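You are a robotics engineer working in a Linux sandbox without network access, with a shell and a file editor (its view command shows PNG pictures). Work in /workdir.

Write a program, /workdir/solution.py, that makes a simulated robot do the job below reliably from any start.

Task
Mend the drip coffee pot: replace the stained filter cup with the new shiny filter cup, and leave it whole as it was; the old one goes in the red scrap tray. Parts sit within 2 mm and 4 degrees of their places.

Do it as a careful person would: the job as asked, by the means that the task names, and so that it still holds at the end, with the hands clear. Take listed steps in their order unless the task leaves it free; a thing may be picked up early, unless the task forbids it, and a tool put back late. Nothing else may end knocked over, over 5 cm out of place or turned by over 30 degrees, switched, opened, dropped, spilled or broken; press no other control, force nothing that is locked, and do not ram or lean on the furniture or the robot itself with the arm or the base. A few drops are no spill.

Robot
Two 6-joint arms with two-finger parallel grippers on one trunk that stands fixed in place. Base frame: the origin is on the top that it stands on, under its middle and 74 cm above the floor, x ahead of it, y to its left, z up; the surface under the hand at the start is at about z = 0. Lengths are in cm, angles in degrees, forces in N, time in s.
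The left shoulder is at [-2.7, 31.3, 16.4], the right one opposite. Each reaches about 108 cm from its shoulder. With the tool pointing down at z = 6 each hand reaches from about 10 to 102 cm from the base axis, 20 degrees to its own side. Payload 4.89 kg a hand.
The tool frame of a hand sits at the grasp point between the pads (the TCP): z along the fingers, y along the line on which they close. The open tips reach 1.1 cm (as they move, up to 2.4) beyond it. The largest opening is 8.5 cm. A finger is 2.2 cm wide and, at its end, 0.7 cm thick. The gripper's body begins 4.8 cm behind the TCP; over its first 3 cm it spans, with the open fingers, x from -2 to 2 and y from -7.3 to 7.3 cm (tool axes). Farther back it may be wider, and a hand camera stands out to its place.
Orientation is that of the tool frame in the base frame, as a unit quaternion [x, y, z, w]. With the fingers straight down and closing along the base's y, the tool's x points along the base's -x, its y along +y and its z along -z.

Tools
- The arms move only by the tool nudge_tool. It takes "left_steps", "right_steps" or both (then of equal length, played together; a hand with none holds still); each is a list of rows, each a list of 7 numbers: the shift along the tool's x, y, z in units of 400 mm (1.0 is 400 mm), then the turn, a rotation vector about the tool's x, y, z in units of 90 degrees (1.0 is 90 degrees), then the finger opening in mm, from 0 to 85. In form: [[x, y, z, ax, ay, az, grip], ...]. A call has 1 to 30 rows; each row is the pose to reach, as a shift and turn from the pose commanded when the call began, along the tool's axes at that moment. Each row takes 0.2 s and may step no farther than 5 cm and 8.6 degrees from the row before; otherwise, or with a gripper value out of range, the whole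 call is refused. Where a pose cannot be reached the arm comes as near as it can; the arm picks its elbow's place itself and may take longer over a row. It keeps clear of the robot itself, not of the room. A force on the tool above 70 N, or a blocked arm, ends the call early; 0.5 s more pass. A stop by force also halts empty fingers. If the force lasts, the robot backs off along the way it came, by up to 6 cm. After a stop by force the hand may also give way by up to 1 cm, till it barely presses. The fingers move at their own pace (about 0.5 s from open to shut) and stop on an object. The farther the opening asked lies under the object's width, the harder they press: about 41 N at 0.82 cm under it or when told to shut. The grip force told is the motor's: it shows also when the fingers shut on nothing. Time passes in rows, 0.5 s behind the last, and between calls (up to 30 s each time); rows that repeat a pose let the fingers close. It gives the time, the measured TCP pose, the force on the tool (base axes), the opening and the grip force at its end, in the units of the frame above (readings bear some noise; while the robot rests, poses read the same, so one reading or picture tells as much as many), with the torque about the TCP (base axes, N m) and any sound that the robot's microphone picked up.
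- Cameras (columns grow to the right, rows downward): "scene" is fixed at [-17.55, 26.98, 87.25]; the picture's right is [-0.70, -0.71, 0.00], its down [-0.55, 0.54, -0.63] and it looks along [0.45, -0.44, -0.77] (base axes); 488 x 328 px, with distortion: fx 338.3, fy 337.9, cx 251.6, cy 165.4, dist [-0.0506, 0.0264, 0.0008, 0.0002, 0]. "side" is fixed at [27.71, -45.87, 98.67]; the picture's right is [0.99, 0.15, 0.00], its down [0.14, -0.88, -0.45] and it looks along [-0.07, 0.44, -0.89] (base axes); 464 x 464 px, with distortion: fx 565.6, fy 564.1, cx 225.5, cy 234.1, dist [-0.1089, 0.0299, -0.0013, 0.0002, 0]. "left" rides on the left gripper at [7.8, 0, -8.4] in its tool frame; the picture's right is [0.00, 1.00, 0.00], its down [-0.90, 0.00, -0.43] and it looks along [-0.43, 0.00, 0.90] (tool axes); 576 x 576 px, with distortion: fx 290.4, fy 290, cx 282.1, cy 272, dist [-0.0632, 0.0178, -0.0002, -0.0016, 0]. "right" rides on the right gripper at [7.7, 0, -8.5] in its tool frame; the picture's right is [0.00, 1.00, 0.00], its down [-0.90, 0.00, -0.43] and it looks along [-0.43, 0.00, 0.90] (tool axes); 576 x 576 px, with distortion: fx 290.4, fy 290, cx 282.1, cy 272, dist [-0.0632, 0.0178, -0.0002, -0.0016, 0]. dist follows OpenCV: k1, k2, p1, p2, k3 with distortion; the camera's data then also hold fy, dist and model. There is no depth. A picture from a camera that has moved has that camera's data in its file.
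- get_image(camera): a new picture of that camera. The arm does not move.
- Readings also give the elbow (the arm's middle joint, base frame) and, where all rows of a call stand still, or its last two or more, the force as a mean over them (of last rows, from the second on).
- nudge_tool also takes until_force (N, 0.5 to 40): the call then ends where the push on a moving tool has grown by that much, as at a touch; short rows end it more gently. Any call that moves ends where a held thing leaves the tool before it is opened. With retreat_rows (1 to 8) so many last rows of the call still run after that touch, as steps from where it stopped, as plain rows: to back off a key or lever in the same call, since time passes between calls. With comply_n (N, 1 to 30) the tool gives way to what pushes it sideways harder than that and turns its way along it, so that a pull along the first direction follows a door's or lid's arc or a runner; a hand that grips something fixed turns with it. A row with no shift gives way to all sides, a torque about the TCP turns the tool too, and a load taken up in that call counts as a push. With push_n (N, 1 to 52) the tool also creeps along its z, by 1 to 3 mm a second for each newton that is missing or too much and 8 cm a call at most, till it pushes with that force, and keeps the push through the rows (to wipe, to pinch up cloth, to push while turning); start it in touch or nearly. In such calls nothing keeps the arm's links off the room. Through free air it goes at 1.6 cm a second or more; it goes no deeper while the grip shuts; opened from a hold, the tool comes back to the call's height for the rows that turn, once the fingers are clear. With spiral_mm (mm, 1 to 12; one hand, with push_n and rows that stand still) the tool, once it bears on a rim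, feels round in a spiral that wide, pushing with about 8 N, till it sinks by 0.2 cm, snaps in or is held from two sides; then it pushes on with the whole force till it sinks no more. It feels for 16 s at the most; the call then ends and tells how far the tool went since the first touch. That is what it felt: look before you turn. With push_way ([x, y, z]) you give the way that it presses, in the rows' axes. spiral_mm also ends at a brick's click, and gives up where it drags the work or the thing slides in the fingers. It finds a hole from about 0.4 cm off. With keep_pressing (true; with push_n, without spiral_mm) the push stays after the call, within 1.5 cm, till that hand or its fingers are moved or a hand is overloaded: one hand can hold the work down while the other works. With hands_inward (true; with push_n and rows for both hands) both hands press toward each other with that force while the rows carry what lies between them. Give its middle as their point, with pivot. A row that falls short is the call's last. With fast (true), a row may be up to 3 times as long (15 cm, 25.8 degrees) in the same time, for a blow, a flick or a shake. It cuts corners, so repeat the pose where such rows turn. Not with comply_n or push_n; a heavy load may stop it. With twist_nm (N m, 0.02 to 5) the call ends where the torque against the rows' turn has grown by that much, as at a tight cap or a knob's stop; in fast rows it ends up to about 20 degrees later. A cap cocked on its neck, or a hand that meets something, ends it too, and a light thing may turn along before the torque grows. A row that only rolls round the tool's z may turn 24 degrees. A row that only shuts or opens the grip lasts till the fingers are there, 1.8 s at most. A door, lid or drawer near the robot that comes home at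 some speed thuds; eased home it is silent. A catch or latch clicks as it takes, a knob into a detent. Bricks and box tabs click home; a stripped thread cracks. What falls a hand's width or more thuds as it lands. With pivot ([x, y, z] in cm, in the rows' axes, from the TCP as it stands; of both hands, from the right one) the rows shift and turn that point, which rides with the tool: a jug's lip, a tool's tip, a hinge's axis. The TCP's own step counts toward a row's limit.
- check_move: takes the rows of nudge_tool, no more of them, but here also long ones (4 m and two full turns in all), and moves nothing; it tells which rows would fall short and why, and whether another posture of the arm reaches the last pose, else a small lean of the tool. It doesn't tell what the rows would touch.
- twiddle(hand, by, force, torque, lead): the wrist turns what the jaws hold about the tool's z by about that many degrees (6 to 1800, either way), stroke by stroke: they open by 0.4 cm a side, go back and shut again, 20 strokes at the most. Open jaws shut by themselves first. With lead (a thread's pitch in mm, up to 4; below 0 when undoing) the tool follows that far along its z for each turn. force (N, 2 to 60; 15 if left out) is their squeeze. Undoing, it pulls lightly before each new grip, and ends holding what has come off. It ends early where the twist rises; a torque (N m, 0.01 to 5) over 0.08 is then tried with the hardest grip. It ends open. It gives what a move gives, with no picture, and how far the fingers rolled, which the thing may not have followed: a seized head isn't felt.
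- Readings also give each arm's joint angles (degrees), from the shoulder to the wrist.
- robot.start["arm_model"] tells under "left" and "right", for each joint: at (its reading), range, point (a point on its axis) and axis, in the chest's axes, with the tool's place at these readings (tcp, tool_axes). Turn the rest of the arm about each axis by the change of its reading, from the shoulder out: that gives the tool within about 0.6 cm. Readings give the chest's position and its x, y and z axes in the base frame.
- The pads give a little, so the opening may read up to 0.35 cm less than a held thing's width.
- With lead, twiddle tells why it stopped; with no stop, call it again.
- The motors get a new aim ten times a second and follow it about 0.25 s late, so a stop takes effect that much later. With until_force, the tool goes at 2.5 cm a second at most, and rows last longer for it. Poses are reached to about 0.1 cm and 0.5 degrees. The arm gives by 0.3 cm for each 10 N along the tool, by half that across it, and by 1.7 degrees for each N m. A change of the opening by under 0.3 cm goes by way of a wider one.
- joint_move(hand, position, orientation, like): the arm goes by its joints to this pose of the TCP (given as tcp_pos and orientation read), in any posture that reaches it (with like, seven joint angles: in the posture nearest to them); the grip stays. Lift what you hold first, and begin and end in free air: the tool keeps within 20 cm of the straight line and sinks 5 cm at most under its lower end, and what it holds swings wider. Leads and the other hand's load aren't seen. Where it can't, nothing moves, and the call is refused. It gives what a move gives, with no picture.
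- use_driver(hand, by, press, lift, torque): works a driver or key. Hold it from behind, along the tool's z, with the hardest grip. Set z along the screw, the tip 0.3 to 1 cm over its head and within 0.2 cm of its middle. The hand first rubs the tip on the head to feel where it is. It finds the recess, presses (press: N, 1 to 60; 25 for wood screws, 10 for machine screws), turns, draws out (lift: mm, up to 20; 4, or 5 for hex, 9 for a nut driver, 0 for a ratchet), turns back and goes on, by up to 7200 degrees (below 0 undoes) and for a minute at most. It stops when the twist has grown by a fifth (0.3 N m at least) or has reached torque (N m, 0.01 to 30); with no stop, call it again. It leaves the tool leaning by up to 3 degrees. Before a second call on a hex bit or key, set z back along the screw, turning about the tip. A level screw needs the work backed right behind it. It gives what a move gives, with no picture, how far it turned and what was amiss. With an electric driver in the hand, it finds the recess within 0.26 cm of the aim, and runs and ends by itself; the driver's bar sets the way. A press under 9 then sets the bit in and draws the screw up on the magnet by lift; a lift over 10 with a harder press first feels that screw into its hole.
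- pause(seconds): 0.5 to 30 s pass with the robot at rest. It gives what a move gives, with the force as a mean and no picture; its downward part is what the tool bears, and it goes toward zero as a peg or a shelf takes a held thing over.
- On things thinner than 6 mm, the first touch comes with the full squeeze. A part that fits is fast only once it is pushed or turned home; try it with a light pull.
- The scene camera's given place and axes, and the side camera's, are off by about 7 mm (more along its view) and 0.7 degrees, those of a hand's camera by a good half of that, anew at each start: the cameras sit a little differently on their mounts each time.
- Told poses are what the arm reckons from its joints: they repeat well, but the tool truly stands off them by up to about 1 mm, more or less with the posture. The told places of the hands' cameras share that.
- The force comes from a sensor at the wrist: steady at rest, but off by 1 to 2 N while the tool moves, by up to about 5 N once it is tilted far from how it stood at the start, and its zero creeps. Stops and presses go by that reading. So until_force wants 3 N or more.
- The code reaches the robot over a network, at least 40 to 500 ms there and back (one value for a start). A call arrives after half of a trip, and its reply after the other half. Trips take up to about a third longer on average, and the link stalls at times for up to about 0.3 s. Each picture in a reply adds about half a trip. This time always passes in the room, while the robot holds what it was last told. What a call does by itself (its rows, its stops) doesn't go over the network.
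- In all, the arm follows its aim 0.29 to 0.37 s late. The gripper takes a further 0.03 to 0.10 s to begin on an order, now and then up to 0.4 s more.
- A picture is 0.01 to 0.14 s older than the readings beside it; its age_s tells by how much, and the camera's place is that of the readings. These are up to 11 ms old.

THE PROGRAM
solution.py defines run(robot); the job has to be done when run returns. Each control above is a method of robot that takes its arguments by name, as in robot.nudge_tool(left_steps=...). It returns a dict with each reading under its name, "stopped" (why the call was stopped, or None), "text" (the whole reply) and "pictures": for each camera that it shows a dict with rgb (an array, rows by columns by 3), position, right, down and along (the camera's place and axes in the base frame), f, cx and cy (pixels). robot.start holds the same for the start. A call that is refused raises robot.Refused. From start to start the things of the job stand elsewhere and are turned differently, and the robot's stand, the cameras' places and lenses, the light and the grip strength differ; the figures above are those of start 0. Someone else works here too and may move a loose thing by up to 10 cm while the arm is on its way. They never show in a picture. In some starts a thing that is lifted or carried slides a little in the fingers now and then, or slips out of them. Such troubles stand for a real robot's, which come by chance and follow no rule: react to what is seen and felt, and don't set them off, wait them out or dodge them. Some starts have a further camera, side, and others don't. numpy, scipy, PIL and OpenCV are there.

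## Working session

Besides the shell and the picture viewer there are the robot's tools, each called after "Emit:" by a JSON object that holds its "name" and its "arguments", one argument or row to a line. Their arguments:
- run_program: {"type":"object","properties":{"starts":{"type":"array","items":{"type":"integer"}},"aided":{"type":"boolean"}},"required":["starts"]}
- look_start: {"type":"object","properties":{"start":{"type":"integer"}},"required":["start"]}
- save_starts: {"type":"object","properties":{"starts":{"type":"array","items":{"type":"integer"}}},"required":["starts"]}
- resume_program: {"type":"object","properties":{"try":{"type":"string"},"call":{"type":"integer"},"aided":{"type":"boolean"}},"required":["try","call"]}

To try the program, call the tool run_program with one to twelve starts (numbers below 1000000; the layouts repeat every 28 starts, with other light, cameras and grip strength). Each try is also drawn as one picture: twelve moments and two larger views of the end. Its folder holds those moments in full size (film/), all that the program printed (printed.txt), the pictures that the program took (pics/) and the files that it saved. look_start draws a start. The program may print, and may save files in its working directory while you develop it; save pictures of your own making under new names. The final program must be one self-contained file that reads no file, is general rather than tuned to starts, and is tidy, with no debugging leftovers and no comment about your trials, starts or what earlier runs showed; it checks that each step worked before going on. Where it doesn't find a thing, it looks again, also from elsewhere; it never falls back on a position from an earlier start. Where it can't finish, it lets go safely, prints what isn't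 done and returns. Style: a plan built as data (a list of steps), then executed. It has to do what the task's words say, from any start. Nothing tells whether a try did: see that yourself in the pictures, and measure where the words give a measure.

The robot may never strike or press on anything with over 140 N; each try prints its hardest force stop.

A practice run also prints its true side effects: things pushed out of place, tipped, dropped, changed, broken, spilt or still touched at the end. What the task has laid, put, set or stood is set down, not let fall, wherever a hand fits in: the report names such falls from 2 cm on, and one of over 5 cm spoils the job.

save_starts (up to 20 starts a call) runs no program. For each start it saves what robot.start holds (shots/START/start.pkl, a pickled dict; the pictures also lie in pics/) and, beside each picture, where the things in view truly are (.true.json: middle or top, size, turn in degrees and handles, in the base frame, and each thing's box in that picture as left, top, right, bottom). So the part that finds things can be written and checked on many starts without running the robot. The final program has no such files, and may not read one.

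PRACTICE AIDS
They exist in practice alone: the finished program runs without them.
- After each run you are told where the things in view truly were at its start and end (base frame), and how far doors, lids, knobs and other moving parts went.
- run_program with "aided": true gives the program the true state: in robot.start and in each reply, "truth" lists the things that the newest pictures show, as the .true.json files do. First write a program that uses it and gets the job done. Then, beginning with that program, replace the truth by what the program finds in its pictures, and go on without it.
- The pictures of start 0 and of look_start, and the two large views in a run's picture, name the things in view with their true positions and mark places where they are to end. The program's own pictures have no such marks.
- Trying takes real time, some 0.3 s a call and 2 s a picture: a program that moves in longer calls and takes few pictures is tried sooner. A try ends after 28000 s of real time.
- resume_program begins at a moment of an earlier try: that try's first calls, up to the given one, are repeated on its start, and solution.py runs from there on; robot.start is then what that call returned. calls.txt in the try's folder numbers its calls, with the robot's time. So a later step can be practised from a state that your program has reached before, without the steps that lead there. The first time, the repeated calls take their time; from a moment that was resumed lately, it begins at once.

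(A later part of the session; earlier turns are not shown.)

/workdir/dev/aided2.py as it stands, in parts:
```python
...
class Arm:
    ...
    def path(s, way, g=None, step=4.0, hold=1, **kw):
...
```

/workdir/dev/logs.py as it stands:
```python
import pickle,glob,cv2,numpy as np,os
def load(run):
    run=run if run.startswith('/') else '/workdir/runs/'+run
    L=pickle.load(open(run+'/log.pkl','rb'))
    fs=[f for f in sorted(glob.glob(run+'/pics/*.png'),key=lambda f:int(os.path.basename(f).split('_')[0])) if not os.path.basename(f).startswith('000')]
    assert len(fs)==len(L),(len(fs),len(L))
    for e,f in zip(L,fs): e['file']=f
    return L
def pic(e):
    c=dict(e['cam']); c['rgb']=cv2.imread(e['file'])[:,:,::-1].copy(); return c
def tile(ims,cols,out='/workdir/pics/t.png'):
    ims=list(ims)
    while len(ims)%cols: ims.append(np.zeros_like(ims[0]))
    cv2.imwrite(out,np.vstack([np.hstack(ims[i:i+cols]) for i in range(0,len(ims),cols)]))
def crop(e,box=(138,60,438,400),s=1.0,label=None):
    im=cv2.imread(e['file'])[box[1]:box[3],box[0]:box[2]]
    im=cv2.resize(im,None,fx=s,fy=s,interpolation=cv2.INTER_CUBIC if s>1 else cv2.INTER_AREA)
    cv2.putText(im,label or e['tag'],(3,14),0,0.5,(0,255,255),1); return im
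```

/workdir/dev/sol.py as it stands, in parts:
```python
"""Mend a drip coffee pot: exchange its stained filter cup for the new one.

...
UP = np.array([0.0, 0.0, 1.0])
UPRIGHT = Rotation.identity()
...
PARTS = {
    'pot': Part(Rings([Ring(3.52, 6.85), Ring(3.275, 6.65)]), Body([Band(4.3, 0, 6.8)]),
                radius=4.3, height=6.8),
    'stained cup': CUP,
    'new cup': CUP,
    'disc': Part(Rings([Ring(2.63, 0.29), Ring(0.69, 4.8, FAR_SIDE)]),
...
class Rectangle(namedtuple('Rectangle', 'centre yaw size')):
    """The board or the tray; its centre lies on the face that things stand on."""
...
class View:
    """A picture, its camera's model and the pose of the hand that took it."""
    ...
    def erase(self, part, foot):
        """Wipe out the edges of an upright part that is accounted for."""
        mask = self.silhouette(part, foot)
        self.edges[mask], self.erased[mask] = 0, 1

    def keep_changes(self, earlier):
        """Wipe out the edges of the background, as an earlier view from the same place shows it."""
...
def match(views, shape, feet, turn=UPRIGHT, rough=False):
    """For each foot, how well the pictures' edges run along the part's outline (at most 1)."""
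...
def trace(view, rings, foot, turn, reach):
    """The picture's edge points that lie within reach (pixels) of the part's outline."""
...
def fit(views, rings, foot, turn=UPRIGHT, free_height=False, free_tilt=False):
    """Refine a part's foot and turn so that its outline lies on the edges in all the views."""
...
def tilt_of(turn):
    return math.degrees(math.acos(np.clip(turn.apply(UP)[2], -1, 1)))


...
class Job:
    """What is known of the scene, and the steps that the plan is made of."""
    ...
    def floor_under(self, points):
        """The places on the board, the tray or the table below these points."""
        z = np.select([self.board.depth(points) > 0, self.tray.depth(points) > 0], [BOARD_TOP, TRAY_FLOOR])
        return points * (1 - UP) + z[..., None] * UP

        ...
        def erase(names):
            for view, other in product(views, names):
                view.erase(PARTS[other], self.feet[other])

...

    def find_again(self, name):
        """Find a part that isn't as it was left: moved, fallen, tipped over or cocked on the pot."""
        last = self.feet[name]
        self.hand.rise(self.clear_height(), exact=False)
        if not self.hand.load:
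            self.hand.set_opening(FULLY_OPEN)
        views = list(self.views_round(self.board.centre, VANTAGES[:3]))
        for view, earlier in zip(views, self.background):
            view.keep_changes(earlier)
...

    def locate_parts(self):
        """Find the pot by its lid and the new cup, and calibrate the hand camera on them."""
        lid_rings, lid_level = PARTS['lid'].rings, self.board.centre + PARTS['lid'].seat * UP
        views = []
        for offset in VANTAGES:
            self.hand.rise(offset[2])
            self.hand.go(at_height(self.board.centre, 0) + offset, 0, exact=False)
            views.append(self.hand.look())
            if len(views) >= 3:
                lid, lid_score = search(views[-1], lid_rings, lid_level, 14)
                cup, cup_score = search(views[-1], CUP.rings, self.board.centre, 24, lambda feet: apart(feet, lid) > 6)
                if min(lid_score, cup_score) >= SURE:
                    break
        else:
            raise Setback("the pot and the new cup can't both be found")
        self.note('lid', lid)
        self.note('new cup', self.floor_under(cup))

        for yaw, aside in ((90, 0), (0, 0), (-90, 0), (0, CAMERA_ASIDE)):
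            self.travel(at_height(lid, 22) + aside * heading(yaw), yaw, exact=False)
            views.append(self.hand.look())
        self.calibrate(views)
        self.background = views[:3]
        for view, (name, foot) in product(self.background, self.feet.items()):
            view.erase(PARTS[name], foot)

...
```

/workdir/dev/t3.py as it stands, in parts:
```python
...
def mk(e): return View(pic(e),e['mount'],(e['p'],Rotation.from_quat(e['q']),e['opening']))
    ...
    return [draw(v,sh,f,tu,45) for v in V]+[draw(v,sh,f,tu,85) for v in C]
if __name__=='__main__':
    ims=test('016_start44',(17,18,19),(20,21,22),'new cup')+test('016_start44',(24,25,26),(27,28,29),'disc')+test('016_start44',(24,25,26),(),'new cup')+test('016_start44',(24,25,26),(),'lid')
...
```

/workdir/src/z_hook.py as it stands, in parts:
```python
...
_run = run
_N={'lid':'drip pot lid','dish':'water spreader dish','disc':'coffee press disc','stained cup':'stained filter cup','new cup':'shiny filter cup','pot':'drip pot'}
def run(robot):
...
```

```bash
cd /workdir; for r in 020_start53 020_start59 020_start64; do echo == $r; grep -B1 "FOUND" runs/$r/trace.txt | grep -v "^--" | cut -c1-150 | sed 's/\[.pot.*\] TRUE/TRUE/' | head -34; done; echo; grep "reach\|pick_askew\|stand_up" runs/020_start53/trace.txt | grep -v "reach False" | cut -c1-200 | head -26
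```

```text
== 020_start53
     best_poses 0.79 [10.9   2.48  0.82] t1 | 0.47 [11.43  2.26  1.1 ] t10
  FOUND dish middle [10.9   2.48  2.1 ] tilt 0 bearing 0 TRUE ([11.0, 2.6, 2.1], 0)
     best_poses 0.21 [ 23.07 -10.96   3.08] t108 | 0.15 [13.21 -2.9   3.15] t114 | 0.14 [22.76 -3.88  3.22] t111
  FOUND disc middle [ 15.75 -10.73   8.9 ] tilt 0 bearing 0 TRUE ([15.9, -10.8, 8.9], 0)
     best_poses 0.95 [ 10.6  -24.3    0.77] t0 | 0.45 [15.47 13.25  0.27] t0 | 0.27 [16.64 12.94  0.72] t1
  FOUND disc middle [ 10.6 -24.3   3.3] tilt 0 bearing 0 TRUE ([10.7, -24.2, 3.3], 0)
     best_poses 0.45 [ 25.95 -13.83   3.24] t136 | 0.43 [14.96 12.33  4.38] t129 | 0.38 [13.94 12.12  4.25] t136
  FOUND lid middle [ 26.98 -15.02   1.62] tilt 136 bearing -49 TRUE ([26.6, -12.7, 2.1], 133)
     best_poses 0.60 [ 13.3  -26.32   4.27] t130 | 0.46 [15.9  12.32  4.24] t132 | 0.41 [14.58 12.2   4.16] t123
  FOUND lid middle [ 14.5  -25.07   2.83] tilt 130 bearing 46 TRUE ([14.6, -25.0, 2.9], 130)
     best_poses 0.91 [ 19.75 -24.84   1.22] t5 | 0.49 [20.1  12.19 -0.12] t2 | 0.37 [-8.6  24.75  0.93] t6
  FOUND lid middle [ 19.81 -25.02   3.46] tilt 5 bearing -72 TRUE ([19.9, -24.7, 3.1], 0)
     best_poses 0.71 [ 19.29 -23.33   0.81] t0 | 0.56 [ 19.84 -23.82   1.54] t1 | 0.41 [14.91 13.82  1.22] t8
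  FOUND lid middle [ 19.29 -23.33   3.05] tilt 0 bearing 0 TRUE ([19.4, -23.3, 3.1], 0)
== 020_start59
     best_poses 0.55 [ 40.78 -13.48   4.22] t132 | 0.38 [ 39.26 -11.53   4.24] t128 | 0.30 [ 39.74 -13.09   4.23] t127
  FOUND lid middle [ 39.31 -12.67   2.72] tilt 132 bearing 151 TRUE ([39.1, -12.7, 2.9], 132)
     best_poses 0.79 [ 38.97 -15.76   4.21] t128 | 0.59 [ 38.07 -16.14   4.13] t130 | 0.34 [ 37.57 -14.92   4.49] t126
  FOUND lid middle [ 37.84 -17.13   2.83] tilt 128 bearing -130 TRUE ([37.8, -17.0, 2.9], 130)
     best_poses 0.75 [ 39.28 -15.49   0.52] t8 | 0.55 [ 39.31 -16.89  -0.31] t6
  FOUND lid middle [ 39.26 -15.8    2.75] tilt 8 bearing -93 TRUE ([39.1, -16.0, 3.1], 0)
     best_poses 0.52 [42.46  8.41  3.75] t132 | 0.42 [43.12  8.78  3.86] t128 | 0.39 [42.44  7.42  4.23] t133
  FOUND lid middle [43.89  8.82  3.69] tilt 4 bearing -64 TRUE ([43.3, 8.7, 4.0], 17)
     best_poses 0.48 [ 42.33 -14.11   3.52] t129 | 0.46 [ 41.25 -14.81   4.17] t129 | 0.42 [ 41.67 -15.64   4.73] t134
  FOUND lid middle [ 42.39 -15.89   3.05] tilt 0 bearing 0 TRUE ([42.3, -15.8, 3.1], 0)
     best_poses 0.48 [ 37.01 -12.64   3.72] t130 | 0.45 [ 37.44 -11.71   3.63] t130 | 0.39 [ 36.32 -13.5    4.81] t127
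  FOUND lid middle [ 37.49 -13.2    3.05] tilt 0 bearing 0 TRUE ([37.3, -13.5, 3.1], 0)
     best_poses 0.75 [ 43.5  -16.55   0.79] t1 | 0.44 [ 43.39 -15.19   0.82] t3
  FOUND dish middle [ 43.5  -16.55   2.1 ] tilt 0 bearing 0 TRUE ([43.4, -16.5, 2.1], 0)
     best_poses 0.73 [45.8   0.21  0.82] t0 | 0.35 [ 44.83 -15.26   0.37] t1 | 0.21 [22.98 13.04  0.08] t1
  FOUND disc middle [45.8   0.21  3.3 ] tilt 0 bearing 0 TRUE ([45.7, 0.2, 3.3], 0)
     best_poses 0.80 [51.11 -2.74 -0.03] t1 | 0.44 [49.91 -1.8   0.32] t5
  FOUND dish middle [51.11 -2.74  1.3 ] tilt 0 bearing 0 TRUE ([51.0, -2.7, 1.3], 0)
     best_poses 0.36 [24.34 11.7   4.14] t127 | 0.33 [ 38.21 -30.65   3.41] t130 | 0.33 [ 37.49 -29.08   4.78] t126
  FOUND lid middle [22.55 11.65  2.78] tilt 127 bearing -178 TRUE ([39.0, -10.4, 5.3], 91)
     best_poses 0.39 [ 37.17 -29.78   3.74] t132 | 0.36 [ 38.23 -29.22   4.35] t134 | 0.36 [24.22 11.49  4.08] t130
  FOUND lid middle [ 38.77 -30.27   2.24] tilt 132 bearing -17 TRUE ([39.0, -10.4, 5.3], 91)
     best_poses 0.38 [24.83 11.44  4.25] t127 | 0.35 [23.55 11.63  3.37] t130 | 0.33 [ 37.49 -29.22   4.58] t127
  FOUND lid middle [24.84 12.76  1.92] tilt 130 bearing 41 TRUE ([39.0, -10.4, 5.3], 91)
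     best_poses 0.38 [22.94 11.75  3.36] t136 | 0.36 [24.23 11.52  3.87] t128 | 0.32 [40.13 -7.98  4.34] t129
  FOUND lid middle [40.52 -9.68  2.92] tilt 129 bearing -77 TRUE ([39.0, -10.4, 5.3], 91)
     best_poses 0.54 [ 34.77 -16.6    4.15] t134 | 0.49 [ 35.17 -19.3    4.25] t129 | 0.47 [ 35.83 -16.26   3.47] t129
  FOUND lid middle [ 35.47 -18.05   2.58] tilt 134 bearing -64 TRUE ([35.5, -17.6, 2.8], 129)
     best_poses 0.57 [ 38.67 -26.32   3.42] t137 | 0.54 [ 38.37 -25.55   3.45] t128 | 0.50 [ 34.25 -27.83   3.17] t112
  FOUND lid middle [ 33.63 -26.97   2.57] tilt 15 bearing -74 TRUE ([30.5, 4.5, 2.3], 146)
== 020_start64
     best_poses 0.73 [ 36.12 -12.97   0.63] t7 | 0.60 [ 36.28 -14.18   0.13] t6
  FOUND lid middle [ 36.11 -13.25   2.86] tilt 7 bearing -93 TRUE ([36.1, -13.6, 3.1], 0)
     best_poses 0.47 [ 42.18 -14.47   4.13] t128 | 0.40 [ 41.91 -15.57   3.95] t132 | 0.40 [ 43.05 -15.15   4.38] t133
  FOUND lid middle [ 43.27 -15.62   3.26] tilt 8 bearing -139 TRUE ([43.2, -15.9, 3.1], 0)
     best_poses 0.49 [ 42.49 -14.44   4.21] t131 | 0.40 [ 42.22 -15.62   4.86] t131 | 0.38 [ 41.7  -16.12   4.81] t128
  FOUND lid middle [ 43.19 -15.65   3.22] tilt 8 bearing -114 TRUE ([43.2, -15.9, 3.1], 0)
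     best_poses 0.41 [ 42.25 -14.7    4.45] t126 | 0.37 [ 42.21 -15.62   5.  ] t129 | 0.33 [ 43.31 -14.95   4.31] t126
  FOUND lid middle [ 43.28 -15.58   3.29] tilt 9 bearing -119 TRUE ([43.2, -15.9, 3.1], 0)
     best_poses 0.48 [ 42.97 -14.12   3.42] t128 | 0.48 [ 42.21 -14.7    4.  ] t128 | 0.41 [ 42.14 -15.87   4.12] t130
  FOUND lid middle [ 43.3  -15.68   2.74] tilt 8 bearing -93 TRUE ([43.3, -16.0, 3.1], 0)
     best_poses 0.46 [ 42.56 -14.56   3.93] t125 | 0.45 [ 42.61 -15.47   3.09] t130 | 0.36 [ 43.57 -14.12   3.68] t129
  FOUND lid middle [ 43.47 -15.68   2.56] tilt 8 bearing -88 TRUE ([43.4, -16.0, 3.1], 0)
     best_poses 0.53 [ 34.78 -14.06   4.07] t127 | 0.51 [ 34.61 -14.84   3.96] t132 | 0.47 [ 35.79 -14.48   4.16] t131
  FOUND lid middle [ 35.11 -15.47   3.05] tilt 0 bearing 0 TRUE ([35.3, -16.0, 3.1], 0)
     best_poses 0.82 [39.32 -3.44 11.61] t1
  FOUND dish middle [39.32 -3.44 12.9 ] tilt 0 bearing 0 TRUE ([39.3, -3.5, 12.9], 0)
     best_poses 0.36 [ 39.43 -19.7    7.48] t175 | 0.33 [ 39.41 -20.24   6.83] t176 | 0.28 [ 39.06 -21.44   6.86] t178
  FOUND stained cup middle [ 40.04 -21.87   3.64] tilt 93 bearing 77 TRUE ([40.1, -21.9, 3.8], 91)
     best_poses 0.13 [42.27 13.79  6.82] t179 | 0.10 [42.15 12.77  7.43] t180 | 0.09 [43.6  12.76  7.45] t176
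  FOUND stained cup middle [43.77 -7.52  6.95] tilt 93 bearing 77 TRUE ([137.9, 7.1, -70.6], 0)
     best_poses 0.11 [42.3  14.03  7.11] t179 | 0.11 [42.18 12.86  7.51] t179 | 0.10 [42.21 12.67  7.7 ] t179
  FOUND stained cup middle [43.77 -7.52  6.95] tilt 93 bearing 77 TRUE ([137.9, 7.1, -70.6], 0)
     best_poses 0.14 [42.21 13.79  6.91] t179 | 0.12 [42.8  12.43  7.9 ] t179 | 0.07 [43.51 13.41  6.6 ] t179
  FOUND stained cup middle [43.77 -7.52  6.95] tilt 93 bearing 77 TRUE ([137.9, 7.1, -70.6], 0)
     best_poses 0.14 [42.25 13.79  6.71] t178 | 0.11 [42.17 12.66  7.62] t180 | 0.09 [43.58 12.74  7.38] t177
  FOUND stained cup middle [43.77 -7.52  6.95] tilt 93 bearing 77 TRUE ([137.9, 7.1, -70.6], 0)
     best_poses 0.13 [42.2  13.82  6.78] t178 | 0.12 [42.66 12.08  8.36] t178 | 0.07 [43.49 13.32  6.7 ] t179
  FOUND stained cup middle [43.77 -7.52  6.95] tilt 93 bearing 77 TRUE ([137.9, 7.1, -70.6], 0)
     best_poses 0.12 [42.18 13.03  7.13] t179 | 0.10 [43.56 12.73  7.26] t176 | 0.10 [42.23 12.64  7.67] t179
  FOUND stained cup middle [43.77 -7.52  6.95] tilt 93 bearing 77 TRUE ([137.9, 7.1, -70.6], 0)

    reach True [ 26.27 -14.2    3.54] lean 0 yaw -49
233 pick_askew t444 [ 26.27 -14.2   23.2 ] err [0.06 0.02 0.02] yaw -49 op 8.48 F [-0.1, -0.2, -0.5]   
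235 pick_askew t452 [ 26.27 -14.2    8.54] err [ 0.01 -0.04  0.03] yaw -49 op 8.48 F [0.6, -0.5, -0.3]   
236 pick_askew t455 [ 26.27 -14.2    3.54] err [-0.02 -0.06  1.68] yaw -49 op 8.48 F [-0.2, -0.1, 0.2] stopped in row 10 (left hand):  
237 pick_askew t457 [ 26.25 -14.26   5.22] err [ 0.03 -0.02  0.11] yaw -49 op 1.25 F [-0.1, -0.7, 2.8]   
238 pick_askew t459 [ 26.28 -14.28   7.83] err [-0.01  0.05 -0.13] yaw -49 op 1.2 F [0.2, -0.6, -0.6]  HELD err [0.75 1.43 5.61] tilt 141 
239 pick_askew t464 [ 26.27 -14.23  23.2 ] err [-0.05 -0.06  0.04] yaw -49 op 1.2 F [0.5, -0.8, 0.0]  HELD err [0.8  1.47 5.55] tilt 141 
    reach True [ 15.8  -23.69   6.75] lean 0 yaw -45
241 stand_up t466 [ 15.8  -23.69  23.24] err [-0.    0.01 -0.03] yaw -45 op 1.2 F [1.1, 0.0, -0.5]  HELD err [0.65 1.46 5.62] tilt 141 
243 stand_up t474 [ 15.8  -23.69   8.25] err [ 0.02 -0.03 -0.01] yaw -45 op 1.2 F [0.2, -0.2, -0.1]  HELD err [0.67 1.42 5.65] tilt 141 
244 stand_up t479 [ 15.8  -23.69   5.25] err [0.07 0.04 0.86] yaw -45 op 1.2 F [-0.1, 0.2, 0.6] stopped in row 18 (left hand): HELD err [0.62 1.47 5.62] tilt 141 
245 stand_up t480 [ 15.87 -23.65   6.11] err [ 0.   -0.01  0.  ] yaw -45 op 3.01 F [0.7, 0.3, -0.5]   
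246 stand_up t485 [ 15.88 -23.63  23.2 ] err [-0.12  0.04 -0.02] yaw -45 op 3.01 F [0.6, -0.5, -0.8]   
    reach True [ 13.95 -25.64   4.51] lean 30 yaw 46
255 pick_askew t503 [ 15.68 -23.84  23.2 ] err [-0.05 -0.    0.05] yaw 46 op 8.48 F [0.3, 1.8, -0.8]   
256 pick_askew t510 [ 15.68 -23.84   8.84] err [ 0.05 -0.07 -0.  ] yaw 46 op 8.48 F [0.4, 1.6, -1.2]   
257 pick_askew t513 [ 13.95 -25.64   4.51] err [0.03 0.06 0.01] yaw 46 op 8.48 F [0.4, 1.7, -0.5]   
258 pick_askew t515 [ 13.98 -25.58   4.52] err [ 0.   -0.05  0.04] yaw 46 op 6.91 F [0.7, 1.5, 0.1]   
259 pick_askew t517 [ 13.98 -25.63   7.06] err [-0.01  0.03 -0.03] yaw 46 op 6.91 F [0.1, 1.6, -0.5]  HELD err [-1.31 -1.29  6.34] tilt 130 
260 pick_askew t521 [ 13.97 -25.6   23.2 ] err [-0.04  0.03  0.01] yaw 46 op 6.91 F [0.4, 1.1, -1.7]  HELD err [-1.25 -1.26  6.32] tilt 130 
    reach True [ 19.35 -23.19   4.8 ] lean 40 yaw 105
262 stand_up t525 [ 19.35 -23.19  23.21] err [-0.05  0.02 -0.04] yaw 105 op 6.91 F [1.2, 1.1, -0.9]  HELD err [ 0.5  -1.84  3.86] tilt 60 
264 stand_up t534 [ 19.35 -23.19   6.3 ] err [ 0.04 -0.04 -0.06] yaw 105 op 6.91 F [1.0, 0.7, -0.9]  HELD err [ 0.49 -1.89  3.83] tilt 60 
265 stand_up t537 [ 19.35 -23.19   3.3 ] err [ 0.03 -0.06  1.4 ] yaw 105 op 6.91 F [1.4, 0.2, -1.1] stopped in row 14 (left hand): HELD err [ 0.49 -1.81  3.79] tilt 58 
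266 stand_up t539 [ 19.38 -23.25   4.7 ] err [0. 0. 0.] yaw 105 op 8.51 F [1.4, 0.7, -0.9]   
267 stand_up t543 [ 20.23 -26.34  23.2 ] err [ 0.09  0.14 -2.57] yaw 105 op 8.51 F [1.3, 0.4, -0.9]   
```

```bash
cd /workdir && grep -A200 "DROP stained" runs/020_start64/trace.txt | grep "reach\|pick_askew\|stand_up\|best_poses" | cut -c1-210 | head -22; echo; grep "stopped in\|reach True" runs/020_start59/trace.txt | grep -v "lower\|set_down" | cut -c1-170 | head -24
```

```text
     best_poses 0.37 [ 39.53 -19.66   0.98] t2 | 0.36 [ 39.2  -20.27   0.17] t1 | 0.30 [ 41.09 -20.82   0.09] t2
     best_poses 0.70 [ 39.26 -25.17   3.82] t93 | 0.70 [ 39.25 -25.18   3.82] t93 | 0.39 [ 41.03 -15.81   4.7 ] t98
     best_poses 0.36 [ 39.43 -19.7    7.48] t175 | 0.33 [ 39.41 -20.24   6.83] t176 | 0.28 [ 39.06 -21.44   6.86] t178
    reach True [ 40.29 -20.79   4.36] lean 15 yaw 77
264 pick_askew t566 [ 40.59 -19.53  19.62] err [-0.05 -0.04  0.02] yaw 77 op 8.51 F [-0.1, -0.4, -1.0]   
265 pick_askew t571 [ 40.59 -19.53   9.19] err [ 0.    0.01 -0.01] yaw 77 op 8.51 F [0.3, -0.4, -0.9]   
266 pick_askew t574 [ 40.29 -20.79   4.36] err [ 0.02  0.02 -0.01] yaw 77 op 8.51 F [0.2, -0.4, -0.5]   
267 pick_askew t576 [ 40.31 -20.77   4.35] err [0.   0.01 0.02] yaw 77 op 5.89 F [0.6, -0.3, -1.1]   
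268 pick_askew t578 [ 40.31 -20.76   6.87] err [ 0.   -0.01 -0.03] yaw 77 op 5.89 F [0.0, -0.5, -2.7]  HELD err [-0.54 -2.28  7.09] tilt 41 
269 pick_askew t581 [ 40.31 -20.77  19.62] err [-0.1  -0.01 -0.  ] yaw 77 op 5.89 F [0.0, 0.1, -2.1]  HELD err [-0.54 -2.29  7.07] tilt 41 
    reach True [ 44.59 -13.83   6.42] lean 18 yaw -60
271 stand_up t586 [ 44.59 -13.83  19.62] err [-0.05 -0.    0.03] yaw -60 op 5.89 F [-0.1, -0.7, -2.0]  HELD err [-1.52  2.5   4.01] tilt 8 
272 stand_up t591 [ 44.59 -13.83   7.92] err [ 0.13 -0.04  2.15] yaw -60 op 5.89 F [0.2, 0.4, -0.6] stopped in row 22 (right hand) HELD err [-1.41  2.47  3.93] tilt 7 
273 stand_up t593 [ 44.72 -13.87  10.07] err [-0.01 -0.01 -0.01] yaw -60 op 7.71 F [-0.2, 0.2, -1.0]   
274 stand_up t597 [ 43.92 -12.54  22.93] err [-0.01  0.07  0.02] yaw -60 op 7.71 F [-0.1, 0.0, -1.1]   ['heard: thud, thud']
     best_poses 0.18 [39.29 -0.02  0.79] t1 | 0.16 [ 35.17 -13.02   0.95] t2 | 0.15 [ 42.06 -13.88   0.95] t3
     best_poses 0.20 [41.4   3.8   4.62] t101 | 0.19 [41.94  1.41  4.98] t101 | 0.19 [41.26  4.85  4.93] t101
     best_poses 0.20 [ 35.11 -13.71   7.59] t177 | 0.18 [38.66 -0.1   7.89] t178 | 0.16 [ 42.02 -14.45   7.66] t176
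     best_poses 0.07 [ 44.6  -13.91   0.68] t1 | 0.07 [42.33 12.33  0.65] t2 | 0.06 [43.42 12.67  0.95] t2
     best_poses 0.21 [53.65  9.24  3.61] t102 | 0.21 [53.55 10.34  4.06] t101 | 0.20 [42.84 -9.9   4.54] t101
     best_poses 0.13 [42.27 13.79  6.82] t179 | 0.10 [42.15 12.77  7.43] t180 | 0.09 [43.6  12.76  7.45] t176
     best_poses 0.16 [38.91 -0.06  0.95] t3 | 0.16 [ 42.15 -13.84   0.83] t2 | 0.15 [ 35.1  -13.24   0.63] t1

    reach True [ 40.32 -13.23   4.56] lean 0 yaw -29
    reach True [ 38.83 -16.43   4.82] lean 1 yaw 45
55 stand_up t123 [ 38.83 -16.43   3.32] err [-0.01  0.01  1.28] yaw 45 op 6.84 F [0.6, -0.2, 1.3] stopped in row 14 (right hand) HELD err [1.33 1.25 6.44] tilt 131 
    reach True [ 38.37 -16.5    4.47] lean 30 yaw 50
    reach True [ 39.38 -16.34   3.88] lean 60 yaw -60
78 stand_up t185 [ 39.38 -16.34   2.38] err [-0.01 -0.07  1.52] yaw -60 op 6.91 F [0.2, 1.6, -2.5] stopped in row 12 (right hand) HELD err [ 0.64 -1.13  2.72] tilt 37 
    reach True [ 39.24 -16.23   5.77] lean 8 yaw -0
    reach True [43.23  8.72  6.51] lean 1 yaw 0
99 stand_up t239 [43.23  8.72  5.01] err [0.05 0.02 2.74] yaw 0 op 1.76 F [0.6, 0.2, 0.0] stopped in row 5 (right hand): HELD err [ 0.14  0.05 -0.16] tilt 4 
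    reach True [43.98  8.63  6.74] lean 4 yaw 0
    reach True [ 43.23 -16.08   6.29] lean 0 yaw -15
120 stand_up t292 [ 43.23 -16.08   4.79] err [-0.02  0.03  2.08] yaw -15 op 1.76 F [0.5, 0.5, 0.5] stopped in row 8 (right hand): HELD err [ 0.49 -0.13  0.68] tilt 16 
    reach True [23.79 11.69  4.51] lean 0 yaw 2
356 pick_askew t757 [23.79 11.69  9.51] err [0.04 0.06 4.62] yaw 2 op 8.53 F [1.0, -0.2, 0.0] stopped in row 21 (right hand)  
    reach True [ 38.21 -30.1    3.84] lean 45 yaw -17
368 pick_askew t787 [ 41.59 -31.13   7.37] err [ 0.01 -0.02  0.33] yaw -17 op 8.53 F [2.5, 1.6, -0.3] stopped in row 3 (right hand):  
    reach True [24.38 12.36  3.48] lean 45 yaw 41
379 pick_askew t820 [27.04 14.68  7.02] err [ 0.05 -0.03  1.73] yaw 41 op 8.53 F [2.9, 0.9, 1.7] stopped in row 30 (right hand)  
    reach True [40.38 -9.06  4.46] lean 45 yaw 103
    reach True [ 35.54 -16.29   3.56] lean 54 yaw -45
400 stand_up t884 [ 35.54 -16.29   2.06] err [ 0.06 -0.    1.64] yaw -45 op 5.87 F [1.7, 2.3, 0.1] stopped in row 12 (right hand) HELD err [-1.3   0.63  2.86] tilt 52 
    reach True [ 35.23 -17.56   4.23] lean 45 yaw -64
    reach True [35.28  8.86  4.36] lean 44 yaw -60
423 stand_up t950 [35.28  8.86  2.86] err [ 0.03 -0.05  0.41] yaw -60 op 3.1 F [0.8, -1.3, 1.8] stopped in row 20 (right hand) HELD err [-0.82 -0.21  1.65] tilt 84 
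```

```bash
cd /workdir && cat > dev/t8.py <<'E'
import sys,time; sys.path[:0]=['dev']
from sol import *; from logs import *
np.set_printoptions(precision=2,suppress=True,linewidth=200)
N={'lid':'drip pot lid','dish':'water spreader dish','disc':'coffee press disc','stained cup':'stained filter cup','new cup':'shiny filter cup','pot':'drip pot'}
def cases(run):
    L=load(run); ref=[i for i,e in enumerate(L) if 'locate_parts' in e['tag']]
    names=[]; k=None
    for l in open(f'runs/{run}/trace.txt'):
        w=l.split()
        if len(w)>3 and w[1]=='PIC' and 'find_again' in w[3] and k is None: k=int(w[2])
        if w and w[0]=='FOUND': names.append((k,' '.join(w[1:w.index('middle')]))); k=None
    for k,name in names:
        e=L[k]; mk=lambda x:View(pic(x),e['mount'],(x['p'],Rotation.from_quat(x['q']),x['opening']))
        R=[mk(L[i]) for i in ref[:3]]; V=[mk(L[i]) for i in range(k,k+3)]
        for r,v in zip(R,V):
            for n,f in L[ref[-1]+1]['feet'].items(): r.erase(PARTS[n],f)
            v.keep_changes(r)
        T={t['name']:t for i in range(k,k+3) for t in L[i]['truth']}.get(N[name])
        j=Job.__new__(Job); j.board=Rectangle(*e['board']); j.tray=Rectangle(*e['tray']); j.feet=dict(e['feet']); j.stack=list(e['stack']); j.strays={name}; j.misses=[]; j.turns={}; j.hand=type('H',(),dict(load=None))
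        yield k,name,j,V,T
if __name__=='__main__':
    out=[]
    for run in ('020_start59','020_start64'):
        for k,name,j,V,T in cases(run):
            if name=='lid' and T and T['tilt']<25:
                P=PARTS[name]; f0=np.array(T['centre'])-UP*P.height/2; s=''
                for sh in (P.rings,P.body):
                    f,tu=fit(V,sh,j.floor_under(f0)); f2,t2=fit(V,sh,f0,UPRIGHT,True,True)
                    s+=' | up %.2f free %.2f t%.0f'%(match(V,sh,f[None])[0],match(V,sh,f2[None],t2)[0],tilt_of(t2))
                print(run,k,T['tilt'],s)
            if T and (T['tilt']==91): 
                out+=[np.hstack([v.rgb[:380,:,::-1],np.dstack([(np.clip(np.linalg.norm(v.edges,axis=-1),0,1)*255).astype(np.uint8)[:380]]*3)]) for v in V[2:]]
    tile([out[0],out[-1]],1)
E
python dev/t8.py
```

```text
020_start59 17 0  | up 0.70 free 0.73 t1 | up 0.70 free 0.70 t2
020_start59 20 17  | up 0.35 free 0.60 t17 | up 0.29 free 0.50 t4
020_start59 23 0  | up 0.70 free 0.70 t1 | up 0.65 free 0.65 t0
020_start59 28 0  | up 0.65 free 0.64 t1 | up 0.66 free 0.66 t1
020_start64 12 0  | up 0.70 free 0.70 t2 | up 0.68 free 0.67 t1
020_start64 15 0  | up 0.64 free 0.65 t1 | up 0.62 free 0.62 t2
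020_start64 18 0  | up 0.65 free 0.66 t1 | up 0.63 free 0.62 t2
020_start64 21 0  | up 0.64 free 0.65 t1 | up 0.64 free 0.63 t2
020_start64 24 0  | up 0.65 free 0.66 t1 | up 0.64 free 0.63 t2
020_start64 27 0  | up 0.65 free 0.66 t1 | up 0.64 free 0.63 t2
020_start64 30 0  | up 0.64 free 0.68 t3 | up 0.67 free 0.66 t2
```

View /workdir/pics/t.png

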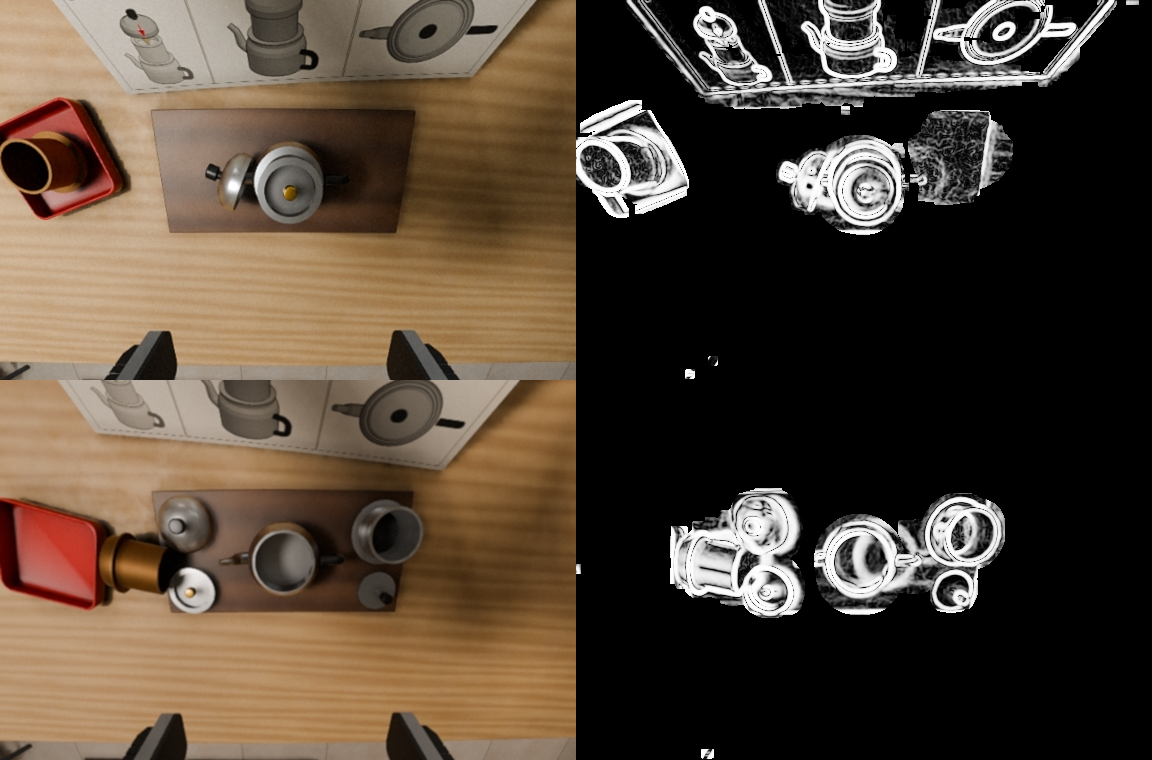

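```bash
cd /workdir && python - <<'E'
import sys; sys.path[:0]=['dev']
from logs import *
for run in ('020_start59','020_start53'):
    L=load(run); last=None
    for i,e in enumerate(L):
        T={t['name']:t for t in e['truth'] or []}; t=T.get('drip coffee pot leaflet')
        if t and (t['centre'],t['yaw'])!=last: last=(t['centre'],t['yaw']); print(run,i,e['call'],e['tag'],t)
E
sed -n '/^6[4-9] /,/^8[0-9] /p' runs/020_start59/trace.txt | grep -v "best_poses\|^     fit\|PIC" | cut -c1-170 | head -30
```

```text
020_start59 0 3 locate_board {'name': 'drip coffee pot leaflet', 'centre': [17.0, -1.8, 13.3], 'size': [42.0, 19.3, 26.5], 'yaw': 88.0, 'tilt': 0, 'foot_top_z': [0.0, 26.5]}
020_start59 17 83 transfer/find_again/views_round/look {'name': 'drip coffee pot leaflet', 'centre': [18.9, -2.1, 13.3], 'size': [42.0, 19.3, 26.5], 'yaw': 93.0, 'tilt': 0, 'foot_top_z': [0.0, 26.5]}
020_start53 0 2 locate_board {'name': 'drip coffee pot leaflet', 'centre': [38.1, -13.0, 13.3], 'size': [42.0, 19.3, 26.5], 'yaw': -91.0, 'tilt': 0, 'foot_top_z': [0.0, 26.5]}
020_start53 58 227 transfer/find_again/views_round/look {'name': 'drip coffee pot leaflet', 'centre': [38.1, -13.0, 13.3], 'size': [42.0, 19.3, 26.5], 'yaw': -92.0, 'tilt': 0, 'foot_top_z': [0.0, 26.5]}
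020_start53 61 249 transfer/find_again/views_round/look {'name': 'drip coffee pot leaflet', 'centre': [38.2, -13.0, 13.3], 'size': [42.0, 19.3, 26.5], 'yaw': -92.0, 'tilt': 0, 'foot_top_z': [0.0, 26.5]}
  FOUND lid middle [ 37.84 -17.13   2.83] tilt 128 bearing -130 ['pot', 'stained cup', 'disc', 'dish'] TRUE ([37.8, -17.0, 2.9], 130)
    reach False [ 38.26 -16.63   4.35] lean 45 yaw 50
    reach False [ 38.26 -16.63   4.35] lean 45 yaw -130
    reach True [ 38.37 -16.5    4.47] lean 30 yaw 50
68 pick_askew t149 [ 36.77 -18.42  23.2 ] err [ 0.01  0.   -0.01] yaw 51 op 8.53 F [-0.7, 0.1, -1.2]   
69 pick_askew t156 [ 36.77 -18.42   8.8 ] err [ 0.07 -0.01  0.05] yaw 51 op 8.53 F [-0.9, 0.2, -1.0]   
70 pick_askew t159 [ 38.37 -16.5    4.47] err [ 0.   -0.03 -0.  ] yaw 50 op 8.53 F [-0.6, -0.3, -1.2]   
71 pick_askew t161 [ 38.37 -16.53   4.47] err [ 0.   -0.01  0.04] yaw 50 op 6.91 F [-1.5, -0.2, 1.9]   
72 pick_askew t163 [ 38.37 -16.54   7.01] err [-0.03 -0.02 -0.1 ] yaw 50 op 6.91 F [-1.1, 0.2, -1.8]  HELD err [1.04 1.32 6.31] tilt 130 
73 pick_askew t167 [ 38.34 -16.56  23.2 ] err [0.06 0.03 0.04] yaw 50 op 6.91 F [-1.3, 0.1, -2.1]  HELD err [1.1  1.35 6.34] tilt 130 
    reach True [ 39.38 -16.34   3.88] lean 60 yaw -60
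75 stand_up t173 [ 39.38 -16.34  23.24] err [ 0.08 -0.01 -0.02] yaw -60 op 6.91 F [0.7, 1.9, -2.8]  HELD err [ 0.62 -1.17  2.94] tilt 39 
77 stand_up t182 [ 39.38 -16.34   5.38] err [-0.04 -0.01 -0.01] yaw -60 op 6.91 F [0.5, 1.4, -2.2]  HELD err [ 0.71 -1.17  2.89] tilt 40 
78 stand_up t185 [ 39.38 -16.34   2.38] err [-0.01 -0.07  1.52] yaw -60 op 6.91 F [0.2, 1.6, -2.5] stopped in row 12 (right hand) HELD err [ 0.64 -1.13  2.72] tilt 37 
79 stand_up t187 [ 39.37 -16.41   3.9 ] err [-0.08  0.06  0.01] yaw -60 op 8.53 F [0.2, 1.5, -2.0]   
80 stand_up t192 [ 41.49 -20.09  23.2 ] err [-0.04 -0.04  0.04] yaw -59 op 8.53 F [0.6, 1.8, -2.9]   
```

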